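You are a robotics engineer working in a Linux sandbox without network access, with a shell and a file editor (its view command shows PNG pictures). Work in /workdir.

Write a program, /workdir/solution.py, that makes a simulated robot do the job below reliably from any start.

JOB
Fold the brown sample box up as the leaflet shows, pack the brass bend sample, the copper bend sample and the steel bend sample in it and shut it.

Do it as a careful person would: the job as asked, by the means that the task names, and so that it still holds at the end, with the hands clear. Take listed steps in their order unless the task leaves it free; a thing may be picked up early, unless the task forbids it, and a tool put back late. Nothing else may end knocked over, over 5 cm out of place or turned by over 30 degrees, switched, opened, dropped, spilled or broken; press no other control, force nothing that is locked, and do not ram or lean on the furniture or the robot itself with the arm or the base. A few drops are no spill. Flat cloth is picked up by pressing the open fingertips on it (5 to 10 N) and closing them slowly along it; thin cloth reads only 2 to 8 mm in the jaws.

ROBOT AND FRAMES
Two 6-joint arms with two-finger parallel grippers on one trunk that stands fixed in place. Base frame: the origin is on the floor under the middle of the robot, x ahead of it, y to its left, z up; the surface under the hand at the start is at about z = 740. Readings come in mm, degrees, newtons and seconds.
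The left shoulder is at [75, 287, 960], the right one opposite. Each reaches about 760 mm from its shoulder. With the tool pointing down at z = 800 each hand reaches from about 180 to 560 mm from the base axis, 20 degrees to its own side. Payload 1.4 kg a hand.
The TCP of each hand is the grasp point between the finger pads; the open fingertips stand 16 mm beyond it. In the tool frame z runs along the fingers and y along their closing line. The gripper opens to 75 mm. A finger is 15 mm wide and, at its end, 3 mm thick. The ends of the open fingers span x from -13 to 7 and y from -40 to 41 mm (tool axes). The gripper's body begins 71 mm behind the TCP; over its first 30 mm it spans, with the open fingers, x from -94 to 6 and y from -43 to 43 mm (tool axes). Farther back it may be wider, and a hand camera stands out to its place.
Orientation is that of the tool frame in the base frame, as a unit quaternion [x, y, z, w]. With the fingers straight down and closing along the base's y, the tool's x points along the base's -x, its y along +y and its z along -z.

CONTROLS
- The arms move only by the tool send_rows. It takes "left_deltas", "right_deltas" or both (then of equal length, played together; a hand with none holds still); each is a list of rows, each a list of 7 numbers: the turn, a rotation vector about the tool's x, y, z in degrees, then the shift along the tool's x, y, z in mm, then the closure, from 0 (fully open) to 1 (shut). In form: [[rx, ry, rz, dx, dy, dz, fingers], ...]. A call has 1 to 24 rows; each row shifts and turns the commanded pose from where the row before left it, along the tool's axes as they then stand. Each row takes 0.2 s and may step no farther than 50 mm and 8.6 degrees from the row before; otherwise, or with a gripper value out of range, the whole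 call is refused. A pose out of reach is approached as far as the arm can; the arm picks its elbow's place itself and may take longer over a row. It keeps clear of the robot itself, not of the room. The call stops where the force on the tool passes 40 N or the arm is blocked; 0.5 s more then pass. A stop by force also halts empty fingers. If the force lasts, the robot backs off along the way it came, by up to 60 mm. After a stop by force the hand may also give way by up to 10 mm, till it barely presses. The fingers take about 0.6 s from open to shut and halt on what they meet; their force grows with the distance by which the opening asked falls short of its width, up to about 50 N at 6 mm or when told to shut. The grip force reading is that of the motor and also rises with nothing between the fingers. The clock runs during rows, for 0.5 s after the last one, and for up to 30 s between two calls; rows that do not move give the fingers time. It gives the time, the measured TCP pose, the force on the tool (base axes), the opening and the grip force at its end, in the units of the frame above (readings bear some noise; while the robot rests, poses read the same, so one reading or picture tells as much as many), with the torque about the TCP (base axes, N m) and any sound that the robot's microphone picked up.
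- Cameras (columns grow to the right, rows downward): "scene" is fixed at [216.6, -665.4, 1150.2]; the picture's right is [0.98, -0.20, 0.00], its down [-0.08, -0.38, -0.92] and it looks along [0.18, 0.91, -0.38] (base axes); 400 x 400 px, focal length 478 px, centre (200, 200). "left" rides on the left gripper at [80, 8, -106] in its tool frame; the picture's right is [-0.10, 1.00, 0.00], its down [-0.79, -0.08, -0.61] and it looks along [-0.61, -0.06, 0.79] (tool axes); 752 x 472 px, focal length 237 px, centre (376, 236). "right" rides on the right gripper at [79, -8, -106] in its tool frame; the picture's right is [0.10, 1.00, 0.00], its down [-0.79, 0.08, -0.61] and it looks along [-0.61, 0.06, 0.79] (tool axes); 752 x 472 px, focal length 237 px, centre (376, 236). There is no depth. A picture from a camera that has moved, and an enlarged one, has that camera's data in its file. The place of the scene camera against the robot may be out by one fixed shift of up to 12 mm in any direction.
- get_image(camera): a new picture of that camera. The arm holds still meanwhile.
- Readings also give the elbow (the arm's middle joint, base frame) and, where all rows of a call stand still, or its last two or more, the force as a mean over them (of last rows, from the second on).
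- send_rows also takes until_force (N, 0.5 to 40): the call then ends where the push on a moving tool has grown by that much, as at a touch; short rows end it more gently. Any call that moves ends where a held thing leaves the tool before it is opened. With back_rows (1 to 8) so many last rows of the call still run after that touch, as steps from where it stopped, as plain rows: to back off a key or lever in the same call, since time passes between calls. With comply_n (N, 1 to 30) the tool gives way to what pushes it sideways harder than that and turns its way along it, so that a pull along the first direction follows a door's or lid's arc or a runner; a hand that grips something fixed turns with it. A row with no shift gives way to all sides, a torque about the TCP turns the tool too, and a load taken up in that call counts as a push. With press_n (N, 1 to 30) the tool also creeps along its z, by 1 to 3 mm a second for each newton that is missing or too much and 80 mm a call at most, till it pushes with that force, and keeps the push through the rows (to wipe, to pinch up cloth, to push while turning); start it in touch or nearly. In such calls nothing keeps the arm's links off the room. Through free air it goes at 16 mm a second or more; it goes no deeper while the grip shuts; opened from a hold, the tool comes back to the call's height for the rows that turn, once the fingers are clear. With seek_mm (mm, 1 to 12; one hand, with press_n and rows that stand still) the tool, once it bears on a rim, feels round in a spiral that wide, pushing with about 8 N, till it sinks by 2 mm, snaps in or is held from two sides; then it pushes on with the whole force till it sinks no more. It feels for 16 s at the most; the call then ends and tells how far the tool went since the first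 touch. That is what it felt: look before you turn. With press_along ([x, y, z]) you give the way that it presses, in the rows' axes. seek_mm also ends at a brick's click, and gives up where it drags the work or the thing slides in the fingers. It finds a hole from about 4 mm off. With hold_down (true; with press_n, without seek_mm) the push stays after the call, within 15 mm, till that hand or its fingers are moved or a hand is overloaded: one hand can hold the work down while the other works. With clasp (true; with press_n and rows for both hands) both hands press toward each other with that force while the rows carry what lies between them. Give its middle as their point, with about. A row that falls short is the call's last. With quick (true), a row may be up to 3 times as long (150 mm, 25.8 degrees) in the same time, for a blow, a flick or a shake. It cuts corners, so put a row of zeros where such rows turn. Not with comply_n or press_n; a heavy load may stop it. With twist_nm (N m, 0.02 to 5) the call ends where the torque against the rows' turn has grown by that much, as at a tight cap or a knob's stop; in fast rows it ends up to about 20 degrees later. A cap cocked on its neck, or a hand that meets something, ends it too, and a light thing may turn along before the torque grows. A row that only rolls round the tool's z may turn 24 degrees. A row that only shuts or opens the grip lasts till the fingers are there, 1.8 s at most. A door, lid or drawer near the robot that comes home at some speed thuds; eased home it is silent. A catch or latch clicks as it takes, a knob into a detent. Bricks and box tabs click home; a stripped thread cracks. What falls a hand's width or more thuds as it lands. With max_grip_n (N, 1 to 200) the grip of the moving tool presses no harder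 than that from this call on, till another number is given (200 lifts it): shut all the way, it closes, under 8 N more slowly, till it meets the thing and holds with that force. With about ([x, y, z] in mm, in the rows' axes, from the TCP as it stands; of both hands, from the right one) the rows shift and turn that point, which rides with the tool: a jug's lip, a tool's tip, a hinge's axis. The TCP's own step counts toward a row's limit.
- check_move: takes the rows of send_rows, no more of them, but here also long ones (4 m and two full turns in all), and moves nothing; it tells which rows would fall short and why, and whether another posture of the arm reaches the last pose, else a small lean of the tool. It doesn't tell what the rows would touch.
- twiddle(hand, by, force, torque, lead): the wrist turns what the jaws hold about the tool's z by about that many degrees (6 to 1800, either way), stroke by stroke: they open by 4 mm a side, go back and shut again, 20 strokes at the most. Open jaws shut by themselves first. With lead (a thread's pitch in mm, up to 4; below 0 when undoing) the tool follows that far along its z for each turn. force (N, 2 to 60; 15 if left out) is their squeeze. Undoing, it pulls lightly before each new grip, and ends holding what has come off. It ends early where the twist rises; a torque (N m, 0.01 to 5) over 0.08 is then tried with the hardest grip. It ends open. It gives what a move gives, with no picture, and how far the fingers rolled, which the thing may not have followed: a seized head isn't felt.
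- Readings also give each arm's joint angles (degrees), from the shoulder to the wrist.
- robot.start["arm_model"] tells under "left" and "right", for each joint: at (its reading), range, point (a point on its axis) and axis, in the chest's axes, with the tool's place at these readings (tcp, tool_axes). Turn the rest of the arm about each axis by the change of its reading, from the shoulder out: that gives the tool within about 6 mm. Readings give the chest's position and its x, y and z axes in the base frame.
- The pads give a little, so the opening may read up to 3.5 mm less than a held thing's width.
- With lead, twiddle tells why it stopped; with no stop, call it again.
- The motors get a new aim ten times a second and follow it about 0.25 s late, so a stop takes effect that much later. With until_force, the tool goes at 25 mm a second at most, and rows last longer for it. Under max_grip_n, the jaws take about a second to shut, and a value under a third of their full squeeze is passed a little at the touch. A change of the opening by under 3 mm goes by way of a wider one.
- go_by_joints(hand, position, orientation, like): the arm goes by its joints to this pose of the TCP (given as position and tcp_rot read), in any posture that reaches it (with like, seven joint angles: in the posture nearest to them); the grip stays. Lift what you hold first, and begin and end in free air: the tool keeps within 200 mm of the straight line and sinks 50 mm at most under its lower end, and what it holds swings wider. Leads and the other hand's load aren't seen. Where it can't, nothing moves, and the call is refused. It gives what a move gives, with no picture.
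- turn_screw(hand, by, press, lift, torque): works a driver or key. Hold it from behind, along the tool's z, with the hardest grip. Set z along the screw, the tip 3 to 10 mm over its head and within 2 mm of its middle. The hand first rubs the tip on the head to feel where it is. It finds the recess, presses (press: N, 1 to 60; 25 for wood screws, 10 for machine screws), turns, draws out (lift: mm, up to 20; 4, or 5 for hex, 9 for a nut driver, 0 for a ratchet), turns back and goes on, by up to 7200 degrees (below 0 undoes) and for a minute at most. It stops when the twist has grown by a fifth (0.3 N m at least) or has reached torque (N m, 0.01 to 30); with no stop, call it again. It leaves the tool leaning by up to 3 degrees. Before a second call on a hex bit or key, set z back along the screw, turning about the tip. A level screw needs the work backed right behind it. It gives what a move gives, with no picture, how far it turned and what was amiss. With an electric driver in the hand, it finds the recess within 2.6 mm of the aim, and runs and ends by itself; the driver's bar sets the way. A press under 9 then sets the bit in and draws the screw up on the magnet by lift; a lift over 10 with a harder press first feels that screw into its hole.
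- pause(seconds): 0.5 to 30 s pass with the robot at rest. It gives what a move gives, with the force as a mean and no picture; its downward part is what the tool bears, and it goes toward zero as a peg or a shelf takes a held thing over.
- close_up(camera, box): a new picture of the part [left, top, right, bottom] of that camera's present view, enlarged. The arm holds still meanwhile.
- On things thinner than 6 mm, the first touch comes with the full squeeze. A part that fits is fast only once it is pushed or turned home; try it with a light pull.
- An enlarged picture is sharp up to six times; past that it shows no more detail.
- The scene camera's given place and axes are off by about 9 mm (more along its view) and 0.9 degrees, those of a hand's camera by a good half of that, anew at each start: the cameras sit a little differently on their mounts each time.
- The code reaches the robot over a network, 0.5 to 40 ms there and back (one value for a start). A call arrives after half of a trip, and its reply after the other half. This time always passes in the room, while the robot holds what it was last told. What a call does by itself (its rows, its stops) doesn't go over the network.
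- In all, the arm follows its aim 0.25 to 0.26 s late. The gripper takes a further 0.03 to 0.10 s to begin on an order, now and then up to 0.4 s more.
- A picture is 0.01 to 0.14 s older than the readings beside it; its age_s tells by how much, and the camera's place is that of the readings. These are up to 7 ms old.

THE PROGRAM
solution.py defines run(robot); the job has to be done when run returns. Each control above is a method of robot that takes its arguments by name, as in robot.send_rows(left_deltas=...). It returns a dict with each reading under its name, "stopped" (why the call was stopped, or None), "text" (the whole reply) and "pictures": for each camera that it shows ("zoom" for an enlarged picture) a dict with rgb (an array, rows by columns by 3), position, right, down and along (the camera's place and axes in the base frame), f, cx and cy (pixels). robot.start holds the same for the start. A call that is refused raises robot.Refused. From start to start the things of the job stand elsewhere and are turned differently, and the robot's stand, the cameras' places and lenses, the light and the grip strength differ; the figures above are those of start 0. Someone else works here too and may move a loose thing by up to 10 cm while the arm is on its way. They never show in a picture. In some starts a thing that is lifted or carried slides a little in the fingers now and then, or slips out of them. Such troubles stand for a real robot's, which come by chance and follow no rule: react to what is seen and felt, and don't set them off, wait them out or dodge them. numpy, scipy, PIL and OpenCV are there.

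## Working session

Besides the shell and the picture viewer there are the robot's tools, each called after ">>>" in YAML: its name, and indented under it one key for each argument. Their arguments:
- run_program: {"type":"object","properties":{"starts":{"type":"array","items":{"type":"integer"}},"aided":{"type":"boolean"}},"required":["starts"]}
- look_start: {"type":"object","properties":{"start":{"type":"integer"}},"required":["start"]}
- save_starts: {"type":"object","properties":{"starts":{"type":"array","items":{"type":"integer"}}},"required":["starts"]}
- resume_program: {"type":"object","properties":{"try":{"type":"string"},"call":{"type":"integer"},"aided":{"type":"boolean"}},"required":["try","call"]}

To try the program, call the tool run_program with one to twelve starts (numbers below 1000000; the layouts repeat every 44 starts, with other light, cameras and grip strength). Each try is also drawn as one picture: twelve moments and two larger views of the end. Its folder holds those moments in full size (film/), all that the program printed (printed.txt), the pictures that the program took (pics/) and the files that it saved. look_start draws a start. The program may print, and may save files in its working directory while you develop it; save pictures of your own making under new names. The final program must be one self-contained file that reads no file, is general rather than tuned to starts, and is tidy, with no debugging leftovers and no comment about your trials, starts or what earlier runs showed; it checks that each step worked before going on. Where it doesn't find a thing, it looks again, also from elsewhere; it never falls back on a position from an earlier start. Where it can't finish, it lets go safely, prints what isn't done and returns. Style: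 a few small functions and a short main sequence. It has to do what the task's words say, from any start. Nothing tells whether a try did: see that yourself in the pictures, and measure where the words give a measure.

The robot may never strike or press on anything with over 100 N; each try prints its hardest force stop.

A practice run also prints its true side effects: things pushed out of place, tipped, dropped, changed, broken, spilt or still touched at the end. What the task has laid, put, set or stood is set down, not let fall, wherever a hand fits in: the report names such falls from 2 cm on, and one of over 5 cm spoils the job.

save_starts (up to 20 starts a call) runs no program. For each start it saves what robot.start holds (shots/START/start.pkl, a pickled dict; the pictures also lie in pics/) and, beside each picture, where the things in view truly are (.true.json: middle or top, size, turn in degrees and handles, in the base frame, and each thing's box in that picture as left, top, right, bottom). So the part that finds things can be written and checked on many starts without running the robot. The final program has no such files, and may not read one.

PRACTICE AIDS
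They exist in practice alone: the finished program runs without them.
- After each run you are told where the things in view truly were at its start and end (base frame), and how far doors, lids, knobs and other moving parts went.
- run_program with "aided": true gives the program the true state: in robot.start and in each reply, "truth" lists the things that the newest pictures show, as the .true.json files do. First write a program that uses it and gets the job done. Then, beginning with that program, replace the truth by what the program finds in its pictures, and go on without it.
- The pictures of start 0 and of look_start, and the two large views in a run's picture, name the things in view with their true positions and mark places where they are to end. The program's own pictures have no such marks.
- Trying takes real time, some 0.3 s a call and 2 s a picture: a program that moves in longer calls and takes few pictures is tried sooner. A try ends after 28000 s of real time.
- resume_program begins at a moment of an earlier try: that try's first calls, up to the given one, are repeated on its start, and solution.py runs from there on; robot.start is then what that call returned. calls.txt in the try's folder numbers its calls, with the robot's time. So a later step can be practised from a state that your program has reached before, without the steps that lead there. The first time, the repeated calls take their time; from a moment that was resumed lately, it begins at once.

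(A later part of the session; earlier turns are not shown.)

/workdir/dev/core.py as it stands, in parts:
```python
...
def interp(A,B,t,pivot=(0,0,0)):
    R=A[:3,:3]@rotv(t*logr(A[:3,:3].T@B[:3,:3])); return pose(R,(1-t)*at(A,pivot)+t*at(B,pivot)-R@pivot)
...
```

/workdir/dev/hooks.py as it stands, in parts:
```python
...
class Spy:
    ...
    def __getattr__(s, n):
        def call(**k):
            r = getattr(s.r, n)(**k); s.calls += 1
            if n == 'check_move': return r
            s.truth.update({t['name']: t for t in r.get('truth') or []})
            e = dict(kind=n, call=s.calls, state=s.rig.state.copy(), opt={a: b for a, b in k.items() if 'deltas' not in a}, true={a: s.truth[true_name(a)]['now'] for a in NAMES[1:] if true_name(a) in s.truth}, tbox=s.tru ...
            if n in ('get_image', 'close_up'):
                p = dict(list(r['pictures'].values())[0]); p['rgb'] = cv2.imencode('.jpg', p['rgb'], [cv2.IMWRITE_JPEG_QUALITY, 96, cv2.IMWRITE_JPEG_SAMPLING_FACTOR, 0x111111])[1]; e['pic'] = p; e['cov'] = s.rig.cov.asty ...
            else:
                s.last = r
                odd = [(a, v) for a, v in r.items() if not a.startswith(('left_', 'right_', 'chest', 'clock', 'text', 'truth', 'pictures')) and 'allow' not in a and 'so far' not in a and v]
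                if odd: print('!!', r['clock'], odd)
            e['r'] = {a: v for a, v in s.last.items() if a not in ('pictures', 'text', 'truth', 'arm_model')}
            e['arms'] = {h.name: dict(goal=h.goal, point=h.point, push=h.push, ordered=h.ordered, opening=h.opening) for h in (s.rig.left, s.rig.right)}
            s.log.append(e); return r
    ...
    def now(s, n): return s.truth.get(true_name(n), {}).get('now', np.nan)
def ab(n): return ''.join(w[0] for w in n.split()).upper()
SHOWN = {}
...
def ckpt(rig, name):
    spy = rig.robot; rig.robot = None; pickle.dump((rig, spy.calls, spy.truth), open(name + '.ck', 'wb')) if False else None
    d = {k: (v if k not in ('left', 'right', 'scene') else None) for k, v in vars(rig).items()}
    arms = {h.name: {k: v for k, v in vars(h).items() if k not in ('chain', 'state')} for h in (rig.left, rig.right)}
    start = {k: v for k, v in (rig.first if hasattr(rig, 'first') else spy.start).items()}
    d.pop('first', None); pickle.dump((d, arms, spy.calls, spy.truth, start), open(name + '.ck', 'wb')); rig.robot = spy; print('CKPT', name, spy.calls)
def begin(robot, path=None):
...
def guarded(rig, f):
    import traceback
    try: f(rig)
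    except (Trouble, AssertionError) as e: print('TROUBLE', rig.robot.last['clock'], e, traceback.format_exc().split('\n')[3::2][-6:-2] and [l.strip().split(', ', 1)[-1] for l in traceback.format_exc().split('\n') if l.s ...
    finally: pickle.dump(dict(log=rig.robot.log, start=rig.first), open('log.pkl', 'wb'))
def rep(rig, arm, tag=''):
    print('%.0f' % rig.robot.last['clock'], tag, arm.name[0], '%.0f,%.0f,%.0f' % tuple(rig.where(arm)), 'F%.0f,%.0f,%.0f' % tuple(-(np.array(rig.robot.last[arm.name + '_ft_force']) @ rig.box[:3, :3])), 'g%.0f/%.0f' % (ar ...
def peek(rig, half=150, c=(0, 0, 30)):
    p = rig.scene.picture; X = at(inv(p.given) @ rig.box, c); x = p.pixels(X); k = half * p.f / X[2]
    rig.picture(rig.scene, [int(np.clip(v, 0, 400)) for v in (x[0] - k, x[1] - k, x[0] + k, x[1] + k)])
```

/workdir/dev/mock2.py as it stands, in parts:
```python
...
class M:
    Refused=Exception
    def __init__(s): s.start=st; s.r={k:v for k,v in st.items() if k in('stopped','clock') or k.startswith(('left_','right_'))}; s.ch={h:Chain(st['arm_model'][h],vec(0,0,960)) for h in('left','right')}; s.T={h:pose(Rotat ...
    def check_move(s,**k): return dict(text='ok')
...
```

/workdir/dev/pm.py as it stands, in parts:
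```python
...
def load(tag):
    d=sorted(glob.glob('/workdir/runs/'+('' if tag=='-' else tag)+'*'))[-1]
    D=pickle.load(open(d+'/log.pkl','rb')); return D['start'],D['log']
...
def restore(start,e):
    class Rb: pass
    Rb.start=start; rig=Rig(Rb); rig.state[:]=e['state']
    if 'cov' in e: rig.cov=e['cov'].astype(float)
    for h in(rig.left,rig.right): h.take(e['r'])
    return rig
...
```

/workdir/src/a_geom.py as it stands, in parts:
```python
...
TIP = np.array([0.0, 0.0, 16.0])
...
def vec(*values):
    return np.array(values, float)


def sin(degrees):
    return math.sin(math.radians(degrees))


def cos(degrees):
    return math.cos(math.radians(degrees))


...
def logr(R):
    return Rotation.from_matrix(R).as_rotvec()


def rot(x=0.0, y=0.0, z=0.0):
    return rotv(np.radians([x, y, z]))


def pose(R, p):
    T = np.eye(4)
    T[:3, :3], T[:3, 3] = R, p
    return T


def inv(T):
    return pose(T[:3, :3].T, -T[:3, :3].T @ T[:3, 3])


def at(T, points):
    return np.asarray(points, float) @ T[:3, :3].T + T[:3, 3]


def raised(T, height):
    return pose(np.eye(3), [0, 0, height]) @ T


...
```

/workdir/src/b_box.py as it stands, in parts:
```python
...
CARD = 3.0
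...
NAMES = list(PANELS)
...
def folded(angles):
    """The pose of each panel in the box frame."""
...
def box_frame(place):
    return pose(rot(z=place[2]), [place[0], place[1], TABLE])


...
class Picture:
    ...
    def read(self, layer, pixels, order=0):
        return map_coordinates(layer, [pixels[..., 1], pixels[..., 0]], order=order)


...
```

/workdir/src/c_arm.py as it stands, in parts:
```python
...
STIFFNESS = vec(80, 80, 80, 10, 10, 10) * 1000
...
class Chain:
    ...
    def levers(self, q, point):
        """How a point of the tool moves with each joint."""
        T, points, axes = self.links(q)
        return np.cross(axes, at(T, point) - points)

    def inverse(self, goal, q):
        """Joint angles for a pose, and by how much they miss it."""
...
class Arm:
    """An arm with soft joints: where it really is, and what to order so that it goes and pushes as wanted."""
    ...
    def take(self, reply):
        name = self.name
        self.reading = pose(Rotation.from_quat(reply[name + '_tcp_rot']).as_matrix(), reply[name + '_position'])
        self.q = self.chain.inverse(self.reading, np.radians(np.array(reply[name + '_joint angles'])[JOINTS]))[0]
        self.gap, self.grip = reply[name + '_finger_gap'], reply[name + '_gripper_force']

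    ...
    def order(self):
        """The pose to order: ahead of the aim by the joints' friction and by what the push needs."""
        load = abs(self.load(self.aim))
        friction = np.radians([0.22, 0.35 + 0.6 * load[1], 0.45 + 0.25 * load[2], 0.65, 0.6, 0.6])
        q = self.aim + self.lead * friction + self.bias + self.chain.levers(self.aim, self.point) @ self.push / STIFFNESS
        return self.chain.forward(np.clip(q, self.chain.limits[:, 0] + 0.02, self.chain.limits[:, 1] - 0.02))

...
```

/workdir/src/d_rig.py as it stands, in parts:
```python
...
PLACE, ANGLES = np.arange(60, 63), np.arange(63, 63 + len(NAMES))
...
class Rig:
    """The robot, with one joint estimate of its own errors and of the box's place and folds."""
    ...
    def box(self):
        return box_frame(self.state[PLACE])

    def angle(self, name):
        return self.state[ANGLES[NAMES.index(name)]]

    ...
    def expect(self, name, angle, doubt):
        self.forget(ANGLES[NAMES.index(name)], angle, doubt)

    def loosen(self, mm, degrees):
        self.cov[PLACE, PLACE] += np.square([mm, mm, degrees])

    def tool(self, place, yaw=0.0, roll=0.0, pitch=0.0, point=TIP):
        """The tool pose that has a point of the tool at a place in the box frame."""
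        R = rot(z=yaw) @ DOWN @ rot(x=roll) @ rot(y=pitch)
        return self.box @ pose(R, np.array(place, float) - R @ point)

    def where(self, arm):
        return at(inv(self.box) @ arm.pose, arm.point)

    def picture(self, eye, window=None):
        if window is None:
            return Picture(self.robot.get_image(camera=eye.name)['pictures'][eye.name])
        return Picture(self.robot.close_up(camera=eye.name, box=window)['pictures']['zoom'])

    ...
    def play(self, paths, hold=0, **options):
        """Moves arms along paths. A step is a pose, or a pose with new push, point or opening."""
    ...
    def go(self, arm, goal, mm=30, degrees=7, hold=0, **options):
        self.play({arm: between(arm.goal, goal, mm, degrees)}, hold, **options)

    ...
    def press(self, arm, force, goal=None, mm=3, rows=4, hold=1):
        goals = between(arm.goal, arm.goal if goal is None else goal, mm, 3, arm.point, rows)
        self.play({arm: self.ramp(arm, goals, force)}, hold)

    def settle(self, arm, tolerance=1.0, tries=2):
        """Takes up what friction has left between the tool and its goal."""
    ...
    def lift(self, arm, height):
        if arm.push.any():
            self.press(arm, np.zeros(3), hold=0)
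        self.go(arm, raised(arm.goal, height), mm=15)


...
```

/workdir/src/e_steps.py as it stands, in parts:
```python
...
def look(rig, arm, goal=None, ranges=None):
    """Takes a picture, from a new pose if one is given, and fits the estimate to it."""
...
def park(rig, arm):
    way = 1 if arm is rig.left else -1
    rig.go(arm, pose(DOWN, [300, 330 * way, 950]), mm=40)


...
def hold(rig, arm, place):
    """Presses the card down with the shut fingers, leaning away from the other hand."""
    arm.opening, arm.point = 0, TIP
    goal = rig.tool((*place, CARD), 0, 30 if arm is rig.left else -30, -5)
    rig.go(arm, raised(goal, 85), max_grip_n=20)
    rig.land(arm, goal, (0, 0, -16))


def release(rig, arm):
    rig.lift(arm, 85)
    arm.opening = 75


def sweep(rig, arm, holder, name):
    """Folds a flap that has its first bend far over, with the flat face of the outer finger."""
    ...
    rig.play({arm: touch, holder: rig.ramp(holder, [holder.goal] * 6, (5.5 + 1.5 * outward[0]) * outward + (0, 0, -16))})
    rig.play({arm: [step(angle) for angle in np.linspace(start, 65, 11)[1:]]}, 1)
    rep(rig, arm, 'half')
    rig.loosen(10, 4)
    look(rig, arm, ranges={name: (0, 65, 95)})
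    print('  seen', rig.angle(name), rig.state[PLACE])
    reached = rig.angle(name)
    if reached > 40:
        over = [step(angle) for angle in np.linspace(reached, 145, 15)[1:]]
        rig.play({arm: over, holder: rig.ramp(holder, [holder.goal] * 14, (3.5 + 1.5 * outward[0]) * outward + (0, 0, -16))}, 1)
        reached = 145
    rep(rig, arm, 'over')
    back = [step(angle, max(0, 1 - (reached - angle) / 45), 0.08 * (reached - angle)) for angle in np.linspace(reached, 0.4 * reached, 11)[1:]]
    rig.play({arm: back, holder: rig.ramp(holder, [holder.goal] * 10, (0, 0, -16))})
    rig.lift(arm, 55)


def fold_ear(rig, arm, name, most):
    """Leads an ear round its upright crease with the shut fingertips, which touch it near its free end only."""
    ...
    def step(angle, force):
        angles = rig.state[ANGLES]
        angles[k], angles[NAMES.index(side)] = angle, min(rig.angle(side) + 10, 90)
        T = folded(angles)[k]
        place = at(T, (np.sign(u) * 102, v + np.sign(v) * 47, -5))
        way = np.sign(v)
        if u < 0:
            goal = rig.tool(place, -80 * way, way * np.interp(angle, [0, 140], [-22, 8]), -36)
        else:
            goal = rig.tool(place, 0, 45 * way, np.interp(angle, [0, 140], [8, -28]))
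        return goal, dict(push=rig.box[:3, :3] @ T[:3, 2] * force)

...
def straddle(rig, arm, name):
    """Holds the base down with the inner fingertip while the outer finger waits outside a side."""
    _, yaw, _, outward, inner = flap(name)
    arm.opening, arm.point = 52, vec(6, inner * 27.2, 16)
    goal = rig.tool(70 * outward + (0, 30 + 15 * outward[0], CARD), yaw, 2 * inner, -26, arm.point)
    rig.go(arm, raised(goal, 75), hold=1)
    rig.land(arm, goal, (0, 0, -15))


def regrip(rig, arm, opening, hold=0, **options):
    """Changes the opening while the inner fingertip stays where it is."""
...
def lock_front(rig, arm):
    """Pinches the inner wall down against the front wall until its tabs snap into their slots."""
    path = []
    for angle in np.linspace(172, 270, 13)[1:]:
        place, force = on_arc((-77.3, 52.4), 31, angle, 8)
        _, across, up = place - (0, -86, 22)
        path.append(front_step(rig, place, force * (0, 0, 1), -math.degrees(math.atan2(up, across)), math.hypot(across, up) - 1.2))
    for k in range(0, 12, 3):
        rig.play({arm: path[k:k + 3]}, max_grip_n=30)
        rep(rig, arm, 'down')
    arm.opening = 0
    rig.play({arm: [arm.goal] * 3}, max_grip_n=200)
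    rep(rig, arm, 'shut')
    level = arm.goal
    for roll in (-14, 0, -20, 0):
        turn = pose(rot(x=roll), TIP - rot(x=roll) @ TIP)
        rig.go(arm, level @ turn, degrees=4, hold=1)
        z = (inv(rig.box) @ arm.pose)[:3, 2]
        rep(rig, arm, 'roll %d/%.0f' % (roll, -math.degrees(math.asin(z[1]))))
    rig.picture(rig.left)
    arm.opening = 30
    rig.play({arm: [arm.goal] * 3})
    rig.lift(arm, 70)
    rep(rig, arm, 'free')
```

View /tmp/m.png

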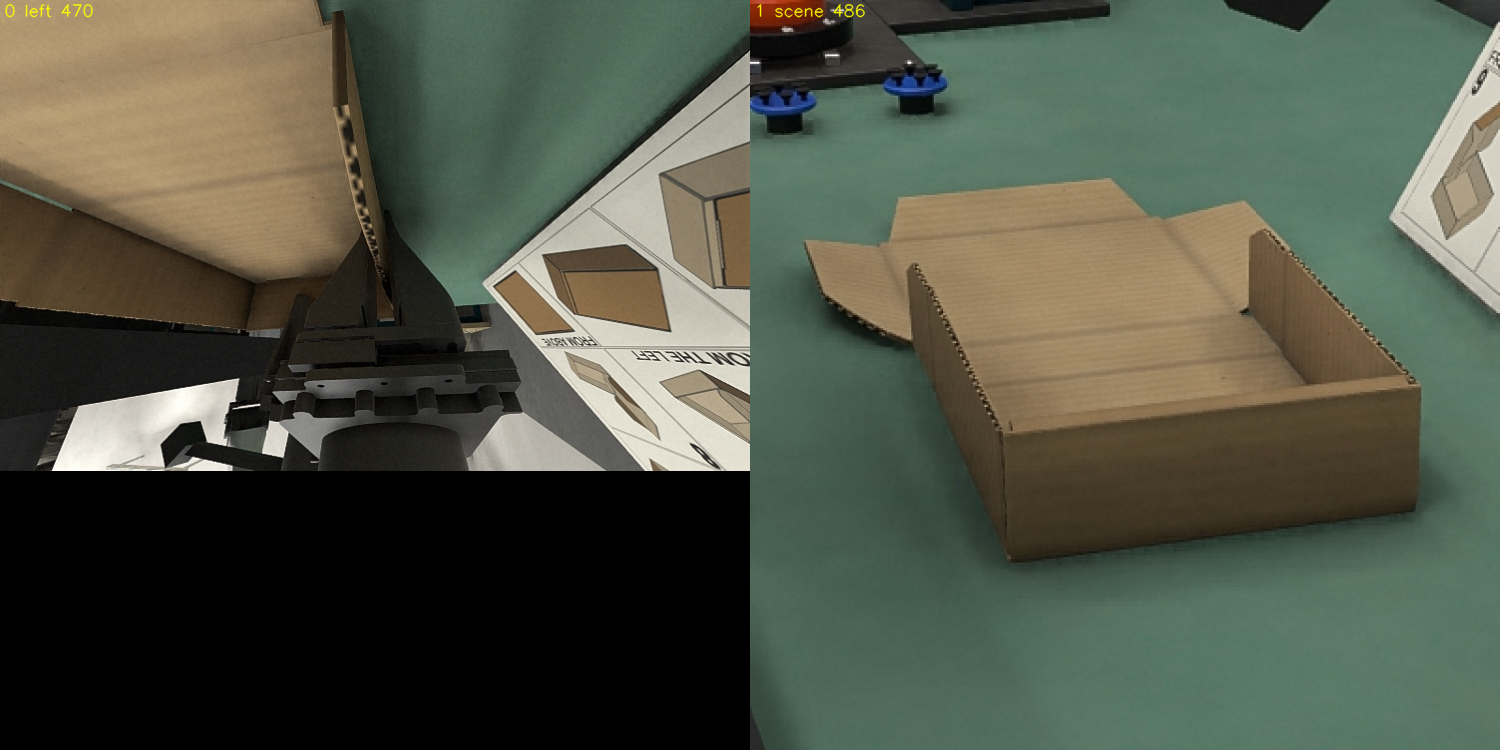

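```bash
cd /workdir; python3 - <<'E'
p='dev/hooks.py'; s=open(p).read()
s=s.replace("                if odd: print('!!', r['clock'], odd)\n","""                odd = [l[:110] for l in r['text'].split('\\n') if re.search('click|thud|sound|hear|stopped in|reach', l)]
                if odd: print('!!', r['clock'], *odd)
""").replace("                odd = [(a, v) for a, v in r.items() if not a.startswith(('left_', 'right_', 'chest', 'clock', 'text', 'truth', 'pictures')) and 'allow' not in a and 'so far' not in a and v]\n","")
s=s.replace("def ab(n): return ''.join(w[0] for w in n.split()).upper()","def ab(n): return ''.join(w[0] for w in n.split()).upper() + ('g' if 'wing' in n else '')")
open(p,'w').write(s)
p='src/e_steps.py'; s=open(p).read()
old=s[s.index("    for k in range(0, 12, 3):"):]
new='''    rig.play({arm: path}, max_grip_n=30)
    rep(rig, arm, 'down')
    arm.opening = 0
    rig.play({arm: [arm.goal] * 3}, max_grip_n=200)
    rep(rig, arm, 'shut')
    for _ in range(3):
        if arm.gap < 12:
            return
        rock(rig, arm, -16)
        rock(rig, arm, 16)


def rock(rig, arm, roll):
    rig.go(arm, arm.goal @ pose(rot(x=roll), TIP - rot(x=roll) @ TIP), degrees=4, hold=1)
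    rep(rig, arm, 'rock')


def set_opening(rig, arm, opening, **options):
    arm.opening = opening
    rig.play({arm: [arm.goal] * 4}, **options)


def grip_front(rig, arm):
    """Holds the tray by its front wall."""
    arm.opening, arm.point = 35, TIP
    goal = rig.tool((-15, -80.7, 27), 0, 0, -10)
    rig.go(arm, raised(goal, 50))
    rig.go(arm, goal, mm=12, hold=1)
    rig.settle(arm)
    set_opening(rig, arm, 0, max_grip_n=30)
    rig.press(arm, (0, 0, -6))


def let_go(rig, arm, height=60):
    rig.press(arm, np.zeros(3), hold=0)
    set_opening(rig, arm, 30)
    rig.lift(arm, height)


def move_tray(rig, arm, target):
    rig.press(arm, (0, 0, -2))
    rig.go(arm, box_frame(target) @ inv(rig.box) @ arm.goal, mm=10, degrees=2, hold=2)
    rig.state[PLACE] = target
    rig.loosen(6, 4)


def lift_lid(rig, arm):
    """Lifts the lid by its upright tuck, so that it stays far enough off the table to get a finger under it."""
    def step(angle):
        angles = np.zeros(len(NAMES))
        angles[[NAMES.index(name) for name in ('back wall', 'lid', 'tuck')]] = angle, min(angle, 7), 90
        return rig.tool(at(folded(angles)[-1], (0, 293.4 + 22, 1.5)), 0, -angle, -10)

    arm.opening, arm.point = 35, TIP
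    rig.go(arm, raised(step(0), 50))
    rig.go(arm, step(0), mm=12, hold=1)
    set_opening(rig, arm, 0, max_grip_n=15)
    rig.play({arm: [step(angle) for angle in np.linspace(0, 52, 14)[1:]]})
    rep(rig, arm, 'lifted')
    rig.play({arm: [step(angle) for angle in np.linspace(52, 24, 8)[1:]]})
    set_opening(rig, arm, 40)
    rig.go(arm, arm.goal @ pose(np.eye(3), (0, 0, -50)), mm=15)
    rep(rig, arm, 'free')


def lid_step(rig, angle, reach=138, force=0):
    """The pose of a fingertip behind the lid, which has turned by this much in all."""
    centre, radius = ((84.2, 1.5), reach + 51) if angle < 90 else ((84.2, 52.4), reach)
    way = vec(0, -sin(angle), cos(angle))
    place = vec(0, centre[0] + radius * cos(angle), centre[1] + radius * sin(angle)) - 4 * way
    return rig.tool(place, 0, np.interp(angle, [40, 90, 150], [52, 35, 20]), -15), dict(push=rig.box[:3, :3] @ way * force)


def shut_lid(rig, arm, holder):
    arm.opening, arm.point = 0, TIP
    start = rig.angle('back wall') - 8
    rig.go(arm, raised(lid_step(rig, start, 185)[0], 70))
    rig.go(arm, lid_step(rig, start, 185)[0], mm=15)
    rig.play({arm: [lid_step(rig, start, reach) for reach in (170, 155, 138)] + [lid_step(rig, angle) for angle in np.linspace(start, 90, 13)[1:]]})
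    rep(rig, arm, 'up')
    for part in np.split(np.linspace(90, 180, 21)[1:], 5):
        rig.play({arm: [lid_step(rig, angle, 138, 2) for angle in part]})
        rep(rig, arm, 'over')
        if holder.opening == 0:
            let_go(rig, holder)
            holder.opening = 75
            rig.go(holder, rig.tool((0, -190, 60), 90, 0, 10))
        rig.picture(holder)
    rig.press(arm, (0, 0, -15))
    rep(rig, arm, 'pressed')
    rig.lift(arm, 60)
    rep(rig, arm, 'free')
'''
s=s.replace(old,new)
s=s.replace("""        over = [step(angle) for angle in np.linspace(reached, 145, 15)[1:]]""","""        most = 145 if 'side' in name else 182
        over = [step(angle) for angle in np.linspace(reached, most, 15)[1:]]""").replace("        reached = 145\n","        reached = most\n")
open(p,'w').write(s)
E
cat > dev/x8.py <<'E'
def job(rig):
    L, R = rig.left, rig.right
    lock_front(rig, R); regrip(rig, L, 52); rig.lift(L, 75); L.opening = 75
    for n in ('near side', 'far side', 'near front ear', 'far front ear', 'front wall', 'wall top', 'inner wall'): rig.expect(n, 89.5, 1)
    rig.go(L, rig.tool((0, 150, 110), -90)); rock(rig, R, 16); let_go(rig, R); rep(rig, R, 'free')
    rig.loosen(8, 4); look(rig, L); print(rig.state[PLACE]); grip_front(rig, R); ckpt(rig, 'rolled')
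    for n in ('near back ear', 'far back ear'):
        fold_ear(rig, L, n, 185); rep(rig, L, 'off'); rig.expect(n, 88, 4)
    L.opening = 75; rig.go(L, rig.tool((0, 150, 110), -90))
    move_tray(rig, R, vec(385, 0, 0)); let_go(rig, R); look(rig, L, rig.tool((-30, 180, 110), -90)); print(rig.state[PLACE]); ckpt(rig, 'pulled')
    park(rig, L); hold(rig, R, (0, 165))
    for n in ('near wing', 'far wing', 'tuck'):
        sweep(rig, L, R, n); rig.expect(n, 90, 4); rep(rig, L, 'off')
    park(rig, L); release(rig, R); ckpt(rig, 'flaps'); peek(rig, 220, (0, 100, 30))
def run(robot): guarded(begin(robot, '056_start13/both'), job)
E
sh dev/mk2 x8 13 30
```

```text
Traceback (most recent call last):
  File "/workdir/dev/mock2.py", line 46, in <module>
    m=M(); run(m); print('time',m.r['clock']); [print(k,v) for k,v in WORST.items()]
           ~~~^^^
  File "<string>", line 1101, in run
  File "<string>", line 1079, in guarded
  File "<string>", line 1089, in job
  File "<string>", line 923, in lock_front
  File "<string>", line 488, in play
  File "<string>", line 463, in send
  File "<string>", line 1036, in call
KeyError: 'text'
```

```bash
cd /workdir; sed -i "s/s.r={k:v for k,v in st.items() if k in('stopped','clock')/s.r={k:(v if k!='text' else '') for k,v in st.items() if k in('stopped','clock','text')/" dev/mock2.py; sh dev/mk2 x8 13 30
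```

```text
TROUBLE 14.3 the right hand cannot reach ['line 1091, in job', 'line 959, in let_go', 'line 531, in lift']
time 14.3
lock_front arms 17
regrip arms 13
 arms 13
rock arms -35
rock J4 right 2
let_go arms -35
let_go J4 right 2
let_go>set_opening arms -35
let_go>set_opening J4 right 2
```

```bash
cd /workdir; python3 - <<'E'
p='dev/x8.py'; s=open(p).read()
s=s.replace("rig.go(L, rig.tool((0, 150, 110), -90)); rock(rig, R, 16); let_go(rig, R); rep(rig, R, 'free')","rig.go(L, rig.tool((0, 220, 110), -90, 0, -15)); rock(rig, R, 13); set_opening(rig, R, 35); rock(rig, R, -13); rig.lift(R, 60); rep(rig, R, 'free')")
s=s.replace("L.opening = 75; rig.go(L, rig.tool((0, 150, 110), -90))","L.opening = 75; rig.go(L, rig.tool((0, 220, 110), -90, 0, -15))")
open(p,'w').write(s)
E
sh dev/mk2 x8 13 30
```

```text
[379.9 120.6  -7.9]
CKPT rolled 582
TROUBLE 33.99999999999999 the left hand cannot reach ['line 1094, in job', 'line 836, in fold_ear', 'line 491, in go']
time 33.99999999999999
lock_front arms 17
regrip arms 13
 arms 13
fold_ear J3 left 2
```

```bash
cd /workdir; python3 - <<'E'
p='src/e_steps.py'; s=open(p).read()
old=s[s.index("        place = at(T, (np.sign(u) * 102"):s.index("        return goal, dict(push=rig.box[:3, :3] @ T[:3, 2] * force)")]
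new='''        place = at(T, (np.sign(u) * 102, v - 47, -5))
        if v > 0:
            goal = rig.tool(at(T, (np.sign(u) * 109, v + 47, -6)), -90, 0, -30)
        elif u < 0:
            goal = rig.tool(place, 80, np.interp(angle, [0, 140], [22, -8]), -36)
        else:
            goal = rig.tool(place, 0, -45, np.interp(angle, [0, 140], [8, -28]))
'''
s=s.replace(old,new); open(p,'w').write(s)
E
sh dev/mk2 x8 13 30
```

```text
[379.9 120.6  -7.9]
CKPT rolled 582
[385.   0.   0.]
CKPT pulled 616
  seen 65.0 [385.   0.   0.]
  seen 65.0 [385.   0.   0.]
  seen 65.0 [385.   0.   0.]
CKPT flaps 680
time 123.59999999999998
lock_front arms 17
regrip arms 13
 arms 13
```

>>> resume_program:
  try: "056_start13"
  call: 552
  aided: true

```text
start 13: the program ran to its end; ended at 466 s after 13 calls; force stops 0; side effects: sample box is still touched; sample box front is still touched; sample box inner is still touched; picture: runs/058_start13/film.png
truly, at the start (base frame, mm): brown sample box middle [410.0, 108.0, 742.0], turned -9.0 degrees; brass bend sample middle [328.0, -221.0, 749.0], turned 119.0 degrees; brown sample box inside top [411.0, 110.0, 743.0], turned -9.0 degrees; copper bend sample middle [410.0, -242.0, 749.0], turned 131.0 degrees; steel bend sample middle [470.0, -155.0, 749.0], turned -16.0 degrees; brown sample box left front ear middle [289.0, 16.0, 742.0], turned to 0.0 degrees (shut 90.0, open 0.0); brown sample box left side middle [307.0, 125.0, 742.0], turned to -0.0 degrees (shut 90.0, open 0.0); brown sample box front wall middle [393.0, 0.0, 742.0], turned to 0.0 degrees (shut 90.0, open 0.0); brown sample box wall top middle [388.0, -29.0, 742.0], turned to 0.0 degrees (shut 90.0, open 0.0); brown sample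 box inner wall middle [383.0, -57.0, 742.0], turned to 0.0 degrees (shut 90.0, open 0.0); brown sample box left back ear middle [325.0, 233.0, 742.0], turned to -0.0 degrees (shut 90.0, open 0.0); brown sample box back wall middle [428.0, 216.0, 742.0], turned to -0.1 degrees (shut 90.0, open 0.0); brown sample box right front ear middle [496.0, -17.0, 742.0], turned to 0.0 degrees (shut 90.0, open 0.0); brown sample box right side middle [514.0, 91.0, 742.0], turned to -0.0 degrees (shut 90.0, open 0.0); brown sample box left lid wing middle [353.0, 338.0, 741.0], turned to 0.0 degrees (shut 90.0, open 0.0); brown sample box right back ear middle [531.0, 199.0, 742.0], turned to -0.0 degrees (shut 90.0, open 0.0)
truly, at the end (base frame, mm): brown sample box middle [378.0, 122.0, 744.0], turned -5.0 degrees; brass bend sample middle [328.0, -221.0, 749.0], turned 119.0 degrees; brown sample box inside top [378.0, 124.0, 746.0], turned -5.0 degrees; copper bend sample middle [410.0, -242.0, 749.0], turned 131.0 degrees; steel bend sample middle [470.0, -155.0, 749.0], turned -15.0 degrees; brown sample box inner wall middle [372.0, 45.0, 771.0], turned to 101.3 degrees (shut 90.0, open 0.0); brown sample box front wall middle [371.0, 39.0, 770.0], turned to 90.5 degrees (shut 90.0, open 0.0); brown sample box wall top middle [372.0, 42.0, 796.0], turned to 79.1 degrees (shut 90.0, open 0.0); brown sample box left front ear middle [321.0, 46.0, 772.0], turned to 90.0 degrees (shut 90.0, open 0.0); brown sample box right side middle [458.0, 115.0, 767.0], turned to 89.8 degrees (shut 90.0, open 0.0); brown sample box right back ear middle [468.0, 223.0, 767.0], turned to -1.0 degrees (shut 90.0, open 0.0); brown sample box right front ear middle [421.0, 37.0, 768.0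], turned to 90.0 degrees (shut 90.0, open 0.0); brown sample box left side middle [300.0, 129.0, 772.0], turned to 88.8 degrees (shut 90.0, open 0.0); brown sample box back wall middle [388.0, 231.0, 744.0], turned to 0.2 degrees (shut 90.0, open 0.0); brown sample box right lid wing middle [492.0, 330.0, 747.0], turned to 16.3 degrees (shut 90.0, open 0.0); leaflet middle [670.0, 133.0, 873.0], turned -94.0 degrees
truly, parts that move: brown sample box left front ear turns from 90 (shut) to 0 (open) degrees: 0 at the start, 0 to 94.8 on the way, 90 at the end; brown sample box left side turns from 90 (shut) to 0 (open) degrees: -0 at the start, -0 to 89.7 on the way, 88.8 at the end; brown sample box front wall turns from 90 (shut) to 0 (open) degrees: 0 at the start, 0 to 90.5 on the way, 90.5 at the end; brown sample box wall top turns from 90 (shut) to 0 (open) degrees: 0 at the start, 0 to 94.5 on the way, 79.1 at the end; brown sample box inner wall turns from 90 (shut) to 0 (open) degrees: 0 at the start, 0 to 110.6 on the way, 101.3 at the end; brown sample box left back ear turns from 90 (shut) to 0 (open) degrees: -0 at the start, -0.8 to -0 on the way, -0.8 at the end; brown sample box back wall turns from 90 (shut) to 0 (open) degrees: -0.1 at the start, -0.6 to 1.3 on the way, 0.2 at the end; brown sample box right front ear turns from 90 (shut) to 0 (open) degrees: 0 at the start, 0 to 90 on the way, 90 at the end
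458 down r -18,-67,25 F2,4,-0 g20/30 NS=90 FS=90 NFE=90 FFE=90 FW=89 WT=94 IW=65 NWg=18 FWg=16 T=14
459 shut r -18,-67,25 F2,3,-2 g19/47 WT=90 IW=72
461 rock r -18,-78,26 F-3,-8,-2 g12/52 WT=64 IW=111
463 rock r -22,-77,26 F4,6,-2 g9/40 WT=79 IW=101
TROUBLE 466.1 left hand would fall short: row 3, 4, 5 (row 3: the arm would meet the other arm; short by 8.0 mm and 0.0 degrees; no clear posture reaches the last pose from here; it does with the tool turned by [-1 ['line 1090, in job', 'line 531, in lift', 'line 491, in go']
```

```bash
cd /workdir; python3 - <<'E'
p='src/e_steps.py'; s=open(p).read()
s=s.replace("(0, 30 + 15 * outward[0], CARD), yaw, 2 * inner, -26, arm.point)","(0, 45 + 20 * outward[0], CARD), yaw, 2 * inner, -26, arm.point)")
open(p,'w').write(s)
E
cat > dev/x8.py <<'E'
def job(rig):
    L, R = rig.left, rig.right
    lock_front(rig, R); let_go(rig, R); park(rig, R); regrip(rig, L, 52); rig.lift(L, 75); L.opening = 75
    for n in ('near side', 'far side', 'near front ear', 'far front ear', 'front wall', 'wall top', 'inner wall'): rig.expect(n, 89.5, 1)
    rig.loosen(8, 4); look(rig, L, rig.tool((0, 60, 110), -90, 0, 10)); print(rig.state[PLACE]); park(rig, L)
    grip_front(rig, R); rock(rig, R, 13); set_opening(rig, R, 35); rock(rig, R, -13); set_opening(rig, R, 0); rep(rig, R, 'held')
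    rig.loosen(4, 2); look(rig, L, rig.tool((0, 220, 110), -90, 0, -15)); print(rig.state[PLACE]); ckpt(rig, 'rolled')
    for n in ('near back ear', 'far back ear'):
        fold_ear(rig, L, n, 185); rep(rig, L, 'off'); rig.expect(n, 88, 4)
    L.opening = 75; rig.go(L, rig.tool((0, 220, 110), -90, 0, -15))
    move_tray(rig, R, vec(385, 0, 0)); let_go(rig, R); look(rig, L, rig.tool((-30, 180, 110), -90)); print(rig.state[PLACE]); ckpt(rig, 'pulled')
    park(rig, L); hold(rig, R, (0, 165))
    for n in ('near wing', 'far wing', 'tuck'):
        sweep(rig, L, R, n); rig.expect(n, 90, 4); rep(rig, L, 'off')
    park(rig, L); release(rig, R); ckpt(rig, 'flaps'); peek(rig, 220, (0, 100, 30))
def run(robot): guarded(begin(robot, '056_start13/both'), job)
E
sh dev/mk2 x8 13 30
```

```text
[379.9 120.6  -7.9]
[379.9 120.6  -7.9]
CKPT rolled 592
[385.   0.   0.]
CKPT pulled 626
  seen 65.0 [385.   0.   0.]
  seen 65.0 [385.   0.   0.]
  seen 65.0 [385.   0.   0.]
CKPT flaps 690
time 138.89999999999998
lock_front arms 17
let_go arms 10
let_go>set_opening arms 17
fold_ear arms 9
```

>>> resume_program:
  try: "056_start13"
  call: 552
  aided: true

```text
start 13: the program ran to its end; ended at 562 s after 107 calls; force stops 0; side effects: sample box lid is still touched; sample box left dust is still touched; picture: runs/059_start13/film.png
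truly, at the start (base frame, mm): brown sample box middle [410.0, 108.0, 742.0], turned -9.0 degrees; brass bend sample middle [328.0, -221.0, 749.0], turned 119.0 degrees; brown sample box inside top [411.0, 110.0, 743.0], turned -9.0 degrees; copper bend sample middle [410.0, -242.0, 749.0], turned 131.0 degrees; steel bend sample middle [470.0, -155.0, 749.0], turned -16.0 degrees; brown sample box left front ear middle [289.0, 16.0, 742.0], turned to 0.0 degrees (shut 90.0, open 0.0); brown sample box left side middle [307.0, 125.0, 742.0], turned to -0.0 degrees (shut 90.0, open 0.0); brown sample box front wall middle [393.0, 0.0, 742.0], turned to 0.0 degrees (shut 90.0, open 0.0); brown sample box wall top middle [388.0, -29.0, 742.0], turned to 0.0 degrees (shut 90.0, open 0.0); brown sample box inner wall middle [383.0, -57.0, 742.0], turned to 0.0 degrees (shut 90.0, open 0.0); brown sample box left back ear middle [325.0, 233.0, 742.0], turned to -0.0 degrees (shut 90.0, open 0.0); brown sample box back wall middle [428.0, 216.0, 742.0], turned to -0.1 degrees (shut 90.0, open 0.0); brown sample box right front ear middle [496.0, -17.0, 742.0], turned to 0.0 degrees (shut 90.0, open 0.0); brown sample box right side middle [514.0, 91.0, 742.0], turned to -0.0 degrees (shut 90.0, open 0.0); brown sample box left lid wing middle [353.0, 338.0, 741.0], turned to 0.0 degrees (shut 90.0, open 0.0); brown sample box right back ear middle [531.0, 199.0, 742.0], turned to -0.0 degrees (shut 90.0, open 0.0)
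truly, at the end (base frame, mm): brown sample box middle [397.0, 5.0, 741.0], turned -1.0 degrees; brass bend sample middle [328.0, -221.0, 749.0], turned 119.0 degrees; brown sample box inside top [397.0, 7.0, 743.0], turned -1.0 degrees; copper bend sample middle [410.0, -242.0, 749.0], turned 131.0 degrees; steel bend sample middle [470.0, -155.0, 749.0], turned -15.0 degrees; brown sample box left lid wing middle [307.0, 224.0, 747.0], turned to 16.8 degrees (shut 90.0, open 0.0); brown sample box back wall middle [398.0, 115.0, 741.0], turned to -0.0 degrees (shut 90.0, open 0.0); brown sample box lid middle [400.0, 219.0, 741.0], turned to 0.0 degrees (shut 90.0, open 0.0); brown sample box left back ear middle [347.0, 86.0, 768.0], turned to 91.4 degrees (shut 90.0, open 0.0); brown sample box right back ear middle [449.0, 84.0, 768.0], turned to 91.2 degrees (shut 90.0, open 0.0); brown sample box lid flap middle [402.0, 319.0, 747.0], turned to 13.8 degrees (shut 90.0, open 0.0); brown sample box right lid wing middle [494.0, 221.0, 747.0], turned to 16.2 degrees (shut 90.0, open 0.0); brown sample box left side middle [317.0, 6.0, 767.0], turned to 88.8 degrees (shut 90.0, open 0.0); brown sample box right side middle [476.0, 4.0, 767.0], turned to 88.8 degrees (shut 90.0, open 0.0); brown sample box inner wall middle [395.0, -72.0, 768.0], turned to 98.7 degrees (shut 90.0, open 0.0); brown sample box wall top middle [395.0, -76.0, 793.0], turned to 80.4 degrees (shut 90.0, open 0.0)
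truly, parts that move: brown sample box left front ear turns from 90 (shut) to 0 (open) degrees: 0 at the start, 0 to 94.8 on the way, 89.6 at the end; brown sample box left side turns from 90 (shut) to 0 (open) degrees: -0 at the start, -0 to 89.7 on the way, 88.8 at the end; brown sample box front wall turns from 90 (shut) to 0 (open) degrees: 0 at the start, 0 to 90.5 on the way, 89.5 at the end; brown sample box wall top turns from 90 (shut) to 0 (open) degrees: 0 at the start, 0 to 94.4 on the way, 80.4 at the end; brown sample box inner wall turns from 90 (shut) to 0 (open) degrees: 0 at the start, 0 to 110.9 on the way, 98.7 at the end; brown sample box left back ear turns from 90 (shut) to 0 (open) degrees: -0 at the start, -0.8 to 172 on the way, 91.4 at the end; brown sample box back wall turns from 90 (shut) to 0 (open) degrees: -0.1 at the start, -0.8 to 1.6 on the way, -0 at the end; brown sample box right front ear turns from 90 (shut) to 0 (open) degrees: 0 at the start, 0 to 90 on the way, 89.6 at the end
458 down r -18,-67,25 F3,5,-0 g20/31 NS=90 FS=90 NFE=90 FFE=90 FW=89 WT=94 IW=65 NWg=18 FWg=16 T=14
459 shut r -18,-67,26 F2,5,-2 g19/47 WT=90 IW=71 BW=2
461 rock r -18,-78,26 F-2,-8,-1 g12/52 WT=64 IW=111 BW=-1
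463 rock r -22,-78,26 F4,6,-1 g9/39 WT=79 IW=101
[374.5 120.5  -5.6]
!! 493.1 heard: click, click
493 rock r -13,-56,27 F2,5,-6 g10/33 
496 rock r -26,-94,8 F-3,-5,2 g35/0 WT=81 IW=98
499 held r -25,-91,9 F-1,-1,0 g9/33 
[369.3 114.1  -4.3]
CKPT rolled 600
511 ear l -73,37,30 F-5,-2,0 g0/20 NBE=172 IW=100
515 off l -48,123,89 F0,0,2 g0/20 NBE=92 BW=1
523 ear l 78,34,35 F7,-1,-1 g0/20 FBE=172
527 off l 51,122,89 F0,1,1 g0/20 FBE=91
[389.5   5.9  -0.8]
CKPT pulled 635
!! 562.1 stopped in row 6 (right hand): the arm was blocked (hand on something outside); the commanded pose is now the 
TROUBLE 562.1 stopped in row 6 (right hand): the arm was blocked (hand on something outside); the commanded pose is now the measured one ['line 1101, in job', 'line 799, in sweep', 'line 488, in play']
```

```bash
cd /workdir
python3 - <<'E'
import sys; sys.argv=['x']
exec(open('dev/pm.py').read().split("if __name__")[0])
np.set_printoptions(precision=1,suppress=True,linewidth=200)
start,L=load('059')
for e in L[-4:]:
    rig=restore(start,e); a=e['arms']['right']; d=inv(rig.right.reading)@a['ordered']
    print(e['r']['clock'],a['push'],d[:3,3],np.linalg.norm(d[:3,3]),np.degrees(np.linalg.norm(logr(d[:3,:3]))),e['r']['right_ft_force'],e['r']['right_joint angles'],rig.where(rig.right))
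E
```

```text
557.4 [  0.   0. -16.] [ 38.7 -99.1  24.2] 109.11975722526354 18.102008528094363 [3.1, 4.2, 12.0] [46.4, 64.8, 0.0, 62.8, 24.0, 72.1, 51.7] [ -2.  163.1  -0.9]
558.8 [  0.   0. -16.] [ 38.6 -98.9  24.5] 108.95396265152354 17.9675646770977 [3.0, 2.3, 11.6] [46.5, 64.8, 0.0, 62.8, 24.0, 72.1, 51.7] [ -2.1 163.   -1. ]
559.8 [  0.   0. -16.] [ 38.6 -98.9  24.5] 108.95396265152354 17.9675646770977 [0.5, 3.7, 10.6] [46.5, 64.8, 0.0, 62.8, 24.0, 72.2, 51.7] [ -2.1 163.   -1. ]
562.1 [ -4.    0.1 -16. ] [  40.8 -103.8   24.6] 114.18788930200417 18.987150227562463 [-0.5, -2.1, 4.5] [46.5, 64.3, 0.0, 63.0, 23.3, 72.1, 51.9] [ -0.8 166.    3.3]
```

```bash
cd /workdir; python3 - <<'E'
import sys; sys.argv=['x']
exec(open('dev/pm.py').read().split("if __name__")[0])
np.set_printoptions(precision=1,suppress=True,linewidth=200)
out=[]
for d in sorted(glob.glob('runs/0[45]*/log.pkl')):
    D=pickle.load(open(d,'rb'))
    if not isinstance(D,dict) or 'start' not in D: continue
    L=D['log']
    if not L or 'arms' not in L[0]: continue
    class Rb: start=D['start']
    rig=Rig(Rb)
    for p,e,n in zip(L,L[1:],L[2:]+[L[-1]]):
        if e['kind']!='send_rows': continue
        for h in (rig.left,rig.right):
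            a=n['arms'][h.name]['ordered']; b=e['arms'][h.name]['ordered']
            if np.allclose(a,b) and not e['r']['stopped']: continue
            if np.linalg.norm(e['arms'][h.name]['push'])<10: continue
            h.take(p['r'] if e['r']['stopped'] else e['r']); T=inv(h.reading)@a
            q=h.chain.inverse(a,h.q)[0]
            out.append((np.linalg.norm(T[:3,3]),np.degrees(np.linalg.norm(logr(T[:3,:3]))),np.degrees(q-h.q),d[5:16],h.name,e['r']['clock'],(e['r']['stopped'] or '')[:60]))
out.sort(key=lambda o:-o[0])
for o in out[:14]: print('%.0f %.1f'%o[:2],*o[2:])
E
grep -l "blocked" runs/*/printed.txt
```

```text
114 20.6 [ 0.5  4.6  4.3 11.2 -5.4  3.3] 041_start13 left 282.4 
114 20.4 [ 1.1  4.3  4.3 11.9  3.5 -2.4] 049_start13 right 289.9 
113 20.1 [ 0.4  5.1  3.9 10.6 -5.3  3.3] 041_start13 left 241.2 
109 18.1 [-0.4  4.9  3.4  9.1  6.4 -2.8] 059_start13 right 552.5 
109 18.0 [-0.5  4.9  3.5  8.9  6.3 -2.8] 059_start13 right 562.1 stopped in row 6 (right hand): the arm was blocked (hand on 
108 19.8 [ 0.2  4.2  3.9 10.9 -4.3  1.9] 043_start13 left 144.9 
104 18.6 [ 0.2  3.9  4.3  9.5 -4.4  2.3] 043_start13 left 126.9 
104 18.5 [ 0.6  4.4  3.6 10.4  4.5 -2.4] 049_start13 right 296.8 
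100 17.7 [ 0.3  4.8  3.6  8.6 -5.   2.8] 041_start13 left 280.8 
99 16.9 [ 0.5  5.5  3.5  7.3 -4.5  3. ] 041_start13 left 239.5 
97 17.4 [ 0.1  3.9  3.5  8.9  7.  -2.5] 049_start13 right 279.3 
96 17.1 [ 0.1  4.3  3.1  9.   6.1 -2.5] 049_start13 right 299.4 
96 16.8 [-0.1  4.5  3.   8.8  5.7 -2.5] 049_start13 right 319.3 
95 15.8 [ 1.4  4.3  4.3  6.1 -7.6  4.4] 041_start7/ left 250.5 
runs/007_start13/printed.txt
runs/032_start13/printed.txt
runs/035_start13/printed.txt
runs/039_start13/printed.txt
runs/059_start13/printed.txt
```

```bash
cd /workdir
python3 - <<'E'
p='src/c_arm.py'; s=open(p).read()
s=s.replace("""        q = self.aim + self.lead * friction + self.bias + self.chain.levers(self.aim, self.point) @ self.push / STIFFNESS
""","""        levers = self.chain.levers(self.aim, self.point)
        strain = levers @ self.push / STIFFNESS
        q = self.aim + self.lead * friction + self.bias + strain / max(1, np.linalg.norm(strain @ levers) / 104)
""")
open(p,'w').write(s)
E
cat > dev/x8.py <<'E'
def job(rig):
    L, R = rig.left, rig.right
    park(rig, L); hold(rig, R, (0, 165))
    for n in ('near wing', 'far wing', 'tuck'):
        sweep(rig, L, R, n); rig.expect(n, 90, 4); rep(rig, L, 'off')
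    park(rig, L); release(rig, R); ckpt(rig, 'flaps'); peek(rig, 220, (0, 100, 30))
def run(robot): guarded(begin(robot, '059_start13/pulled'), job)
E
sh dev/mk2 x8
```

```text
(no output)
```

>>> resume_program:
  try: "059_start13"
  call: 635
  aided: true

```text
start 13: the program ran to its end; ended at 612 s after 84 calls; force stops 0; side effects: none; picture: runs/060_start13/film.png
truly, at the start (base frame, mm): brown sample box middle [410.0, 108.0, 742.0], turned -9.0 degrees; brass bend sample middle [328.0, -221.0, 749.0], turned 119.0 degrees; brown sample box inside top [411.0, 110.0, 743.0], turned -9.0 degrees; copper bend sample middle [410.0, -242.0, 749.0], turned 131.0 degrees; steel bend sample middle [470.0, -155.0, 749.0], turned -16.0 degrees; brown sample box left front ear middle [289.0, 16.0, 742.0], turned to 0.0 degrees (shut 90.0, open 0.0); brown sample box left side middle [307.0, 125.0, 742.0], turned to -0.0 degrees (shut 90.0, open 0.0); brown sample box front wall middle [393.0, 0.0, 742.0], turned to 0.0 degrees (shut 90.0, open 0.0); brown sample box wall top middle [388.0, -29.0, 742.0], turned to 0.0 degrees (shut 90.0, open 0.0); brown sample box inner wall middle [383.0, -57.0, 742.0], turned to 0.0 degrees (shut 90.0, open 0.0); brown sample box left back ear middle [325.0, 233.0, 742.0], turned to -0.0 degrees (shut 90.0, open 0.0); brown sample box back wall middle [428.0, 216.0, 742.0], turned to -0.1 degrees (shut 90.0, open 0.0); brown sample box right front ear middle [496.0, -17.0, 742.0], turned to 0.0 degrees (shut 90.0, open 0.0); brown sample box right side middle [514.0, 91.0, 742.0], turned to -0.0 degrees (shut 90.0, open 0.0); brown sample box left lid wing middle [353.0, 338.0, 741.0], turned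 to 0.0 degrees (shut 90.0, open 0.0); brown sample box right back ear middle [531.0, 199.0, 742.0], turned to -0.0 degrees (shut 90.0, open 0.0)
truly, at the end (base frame, mm): brown sample box middle [383.0, -2.0, 742.0], turned -7.0 degrees; brass bend sample middle [328.0, -221.0, 749.0], turned 119.0 degrees; brown sample box inside top [384.0, 0.0, 743.0], turned -7.0 degrees; copper bend sample middle [410.0, -242.0, 749.0], turned 131.0 degrees; steel bend sample middle [470.0, -155.0, 749.0], turned -15.0 degrees; brown sample box lid middle [410.0, 211.0, 741.0], turned to 0.0 degrees (shut 90.0, open 0.0); brown sample box back wall middle [397.0, 107.0, 742.0], turned to -0.0 degrees (shut 90.0, open 0.0); brown sample box left back ear middle [343.0, 84.0, 768.0], turned to 91.3 degrees (shut 90.0, open 0.0); brown sample box right back ear middle [444.0, 71.0, 768.0], turned to 91.0 degrees (shut 90.0, open 0.0); brown sample box left lid wing middle [322.0, 225.0, 755.0], turned to 42.8 degrees (shut 90.0, open 0.0); brown sample box right lid wing middle [503.0, 202.0, 747.0], turned to 16.2 degrees (shut 90.0, open 0.0); brown sample box lid flap middle [423.0, 309.0, 747.0], turned to 13.8 degrees (shut 90.0, open 0.0); brown sample box left side middle [305.0, 8.0, 767.0], turned to 88.7 degrees (shut 90.0, open 0.0); brown sample box right side middle [462.0, -12.0, 767.0], turned to 88.7 degrees (shut 90.0, open 0.0); brown sample box wall top middle [373.0, -82.0, 793.0], turned to 80.4 degrees (shut 90.0, open 0.0); brown sample box inner wall middle [374.0, -78.0, 768.0], turned to 98.6 degrees (shut 90.0, open 0.0)
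truly, parts that move: brown sample box left front ear turns from 90 (shut) to 0 (open) degrees: 0 at the start, 0 to 94.8 on the way, 89.6 at the end; brown sample box left side turns from 90 (shut) to 0 (open) degrees: -0 at the start, -0 to 89.7 on the way, 88.7 at the end; brown sample box front wall turns from 90 (shut) to 0 (open) degrees: 0 at the start, 0 to 90.5 on the way, 89.5 at the end; brown sample box wall top turns from 90 (shut) to 0 (open) degrees: 0 at the start, 0 to 94.4 on the way, 80.4 at the end; brown sample box inner wall turns from 90 (shut) to 0 (open) degrees: 0 at the start, 0 to 110.9 on the way, 98.6 at the end; brown sample box left back ear turns from 90 (shut) to 0 (open) degrees: -0 at the start, -0.8 to 172 on the way, 91.3 at the end; brown sample box back wall turns from 90 (shut) to 0 (open) degrees: -0.1 at the start, -0.8 to 1.6 on the way, -0 at the end; brown sample box right front ear turns from 90 (shut) to 0 (open) degrees: 0 at the start, 0 to 90 on the way, 89.6 at the end
565 half l -89,235,25 F8,0,1 g75/0 NS=89 FS=89 NFE=90 FFE=90 NBE=91 FBE=91 FW=90 WT=80 IW=99 NWg=54 FWg=16 T=14
  seen 53.57236386126842 [383.8   0.7  -4.8]
!! 567.0 left hand out of reach, approached as far as the arm can: row 3 (row 3: the arm would meet the other arm; shor
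567 over l -78,233,30 F8,1,-2 g75/1 NWg=85
571 off l -99,231,120 F-0,0,2 g75/0 NWg=43
582 half l 41,240,75 F-4,-0,0 g75/0 
  look left (81, 21) [-4.7  4.3  0. ] [376.   -2.7  -7.6]
  seen 19.23894818123412 [374.3  -2.3  -7.7]
582 over l 37,246,75 F-4,-0,0 g75/0 
589 off l 117,234,132 F1,0,1 g75/0 
601 half l 6,278,76 F-2,-1,1 g75/0 
  seen 17.225548186975644 [374.6  -3.6  -7.6]
601 over l 6,279,76 F-2,-1,1 g75/0 
607 off l 2,336,107 F-0,0,1 g75/0 
CKPT flaps 718
```

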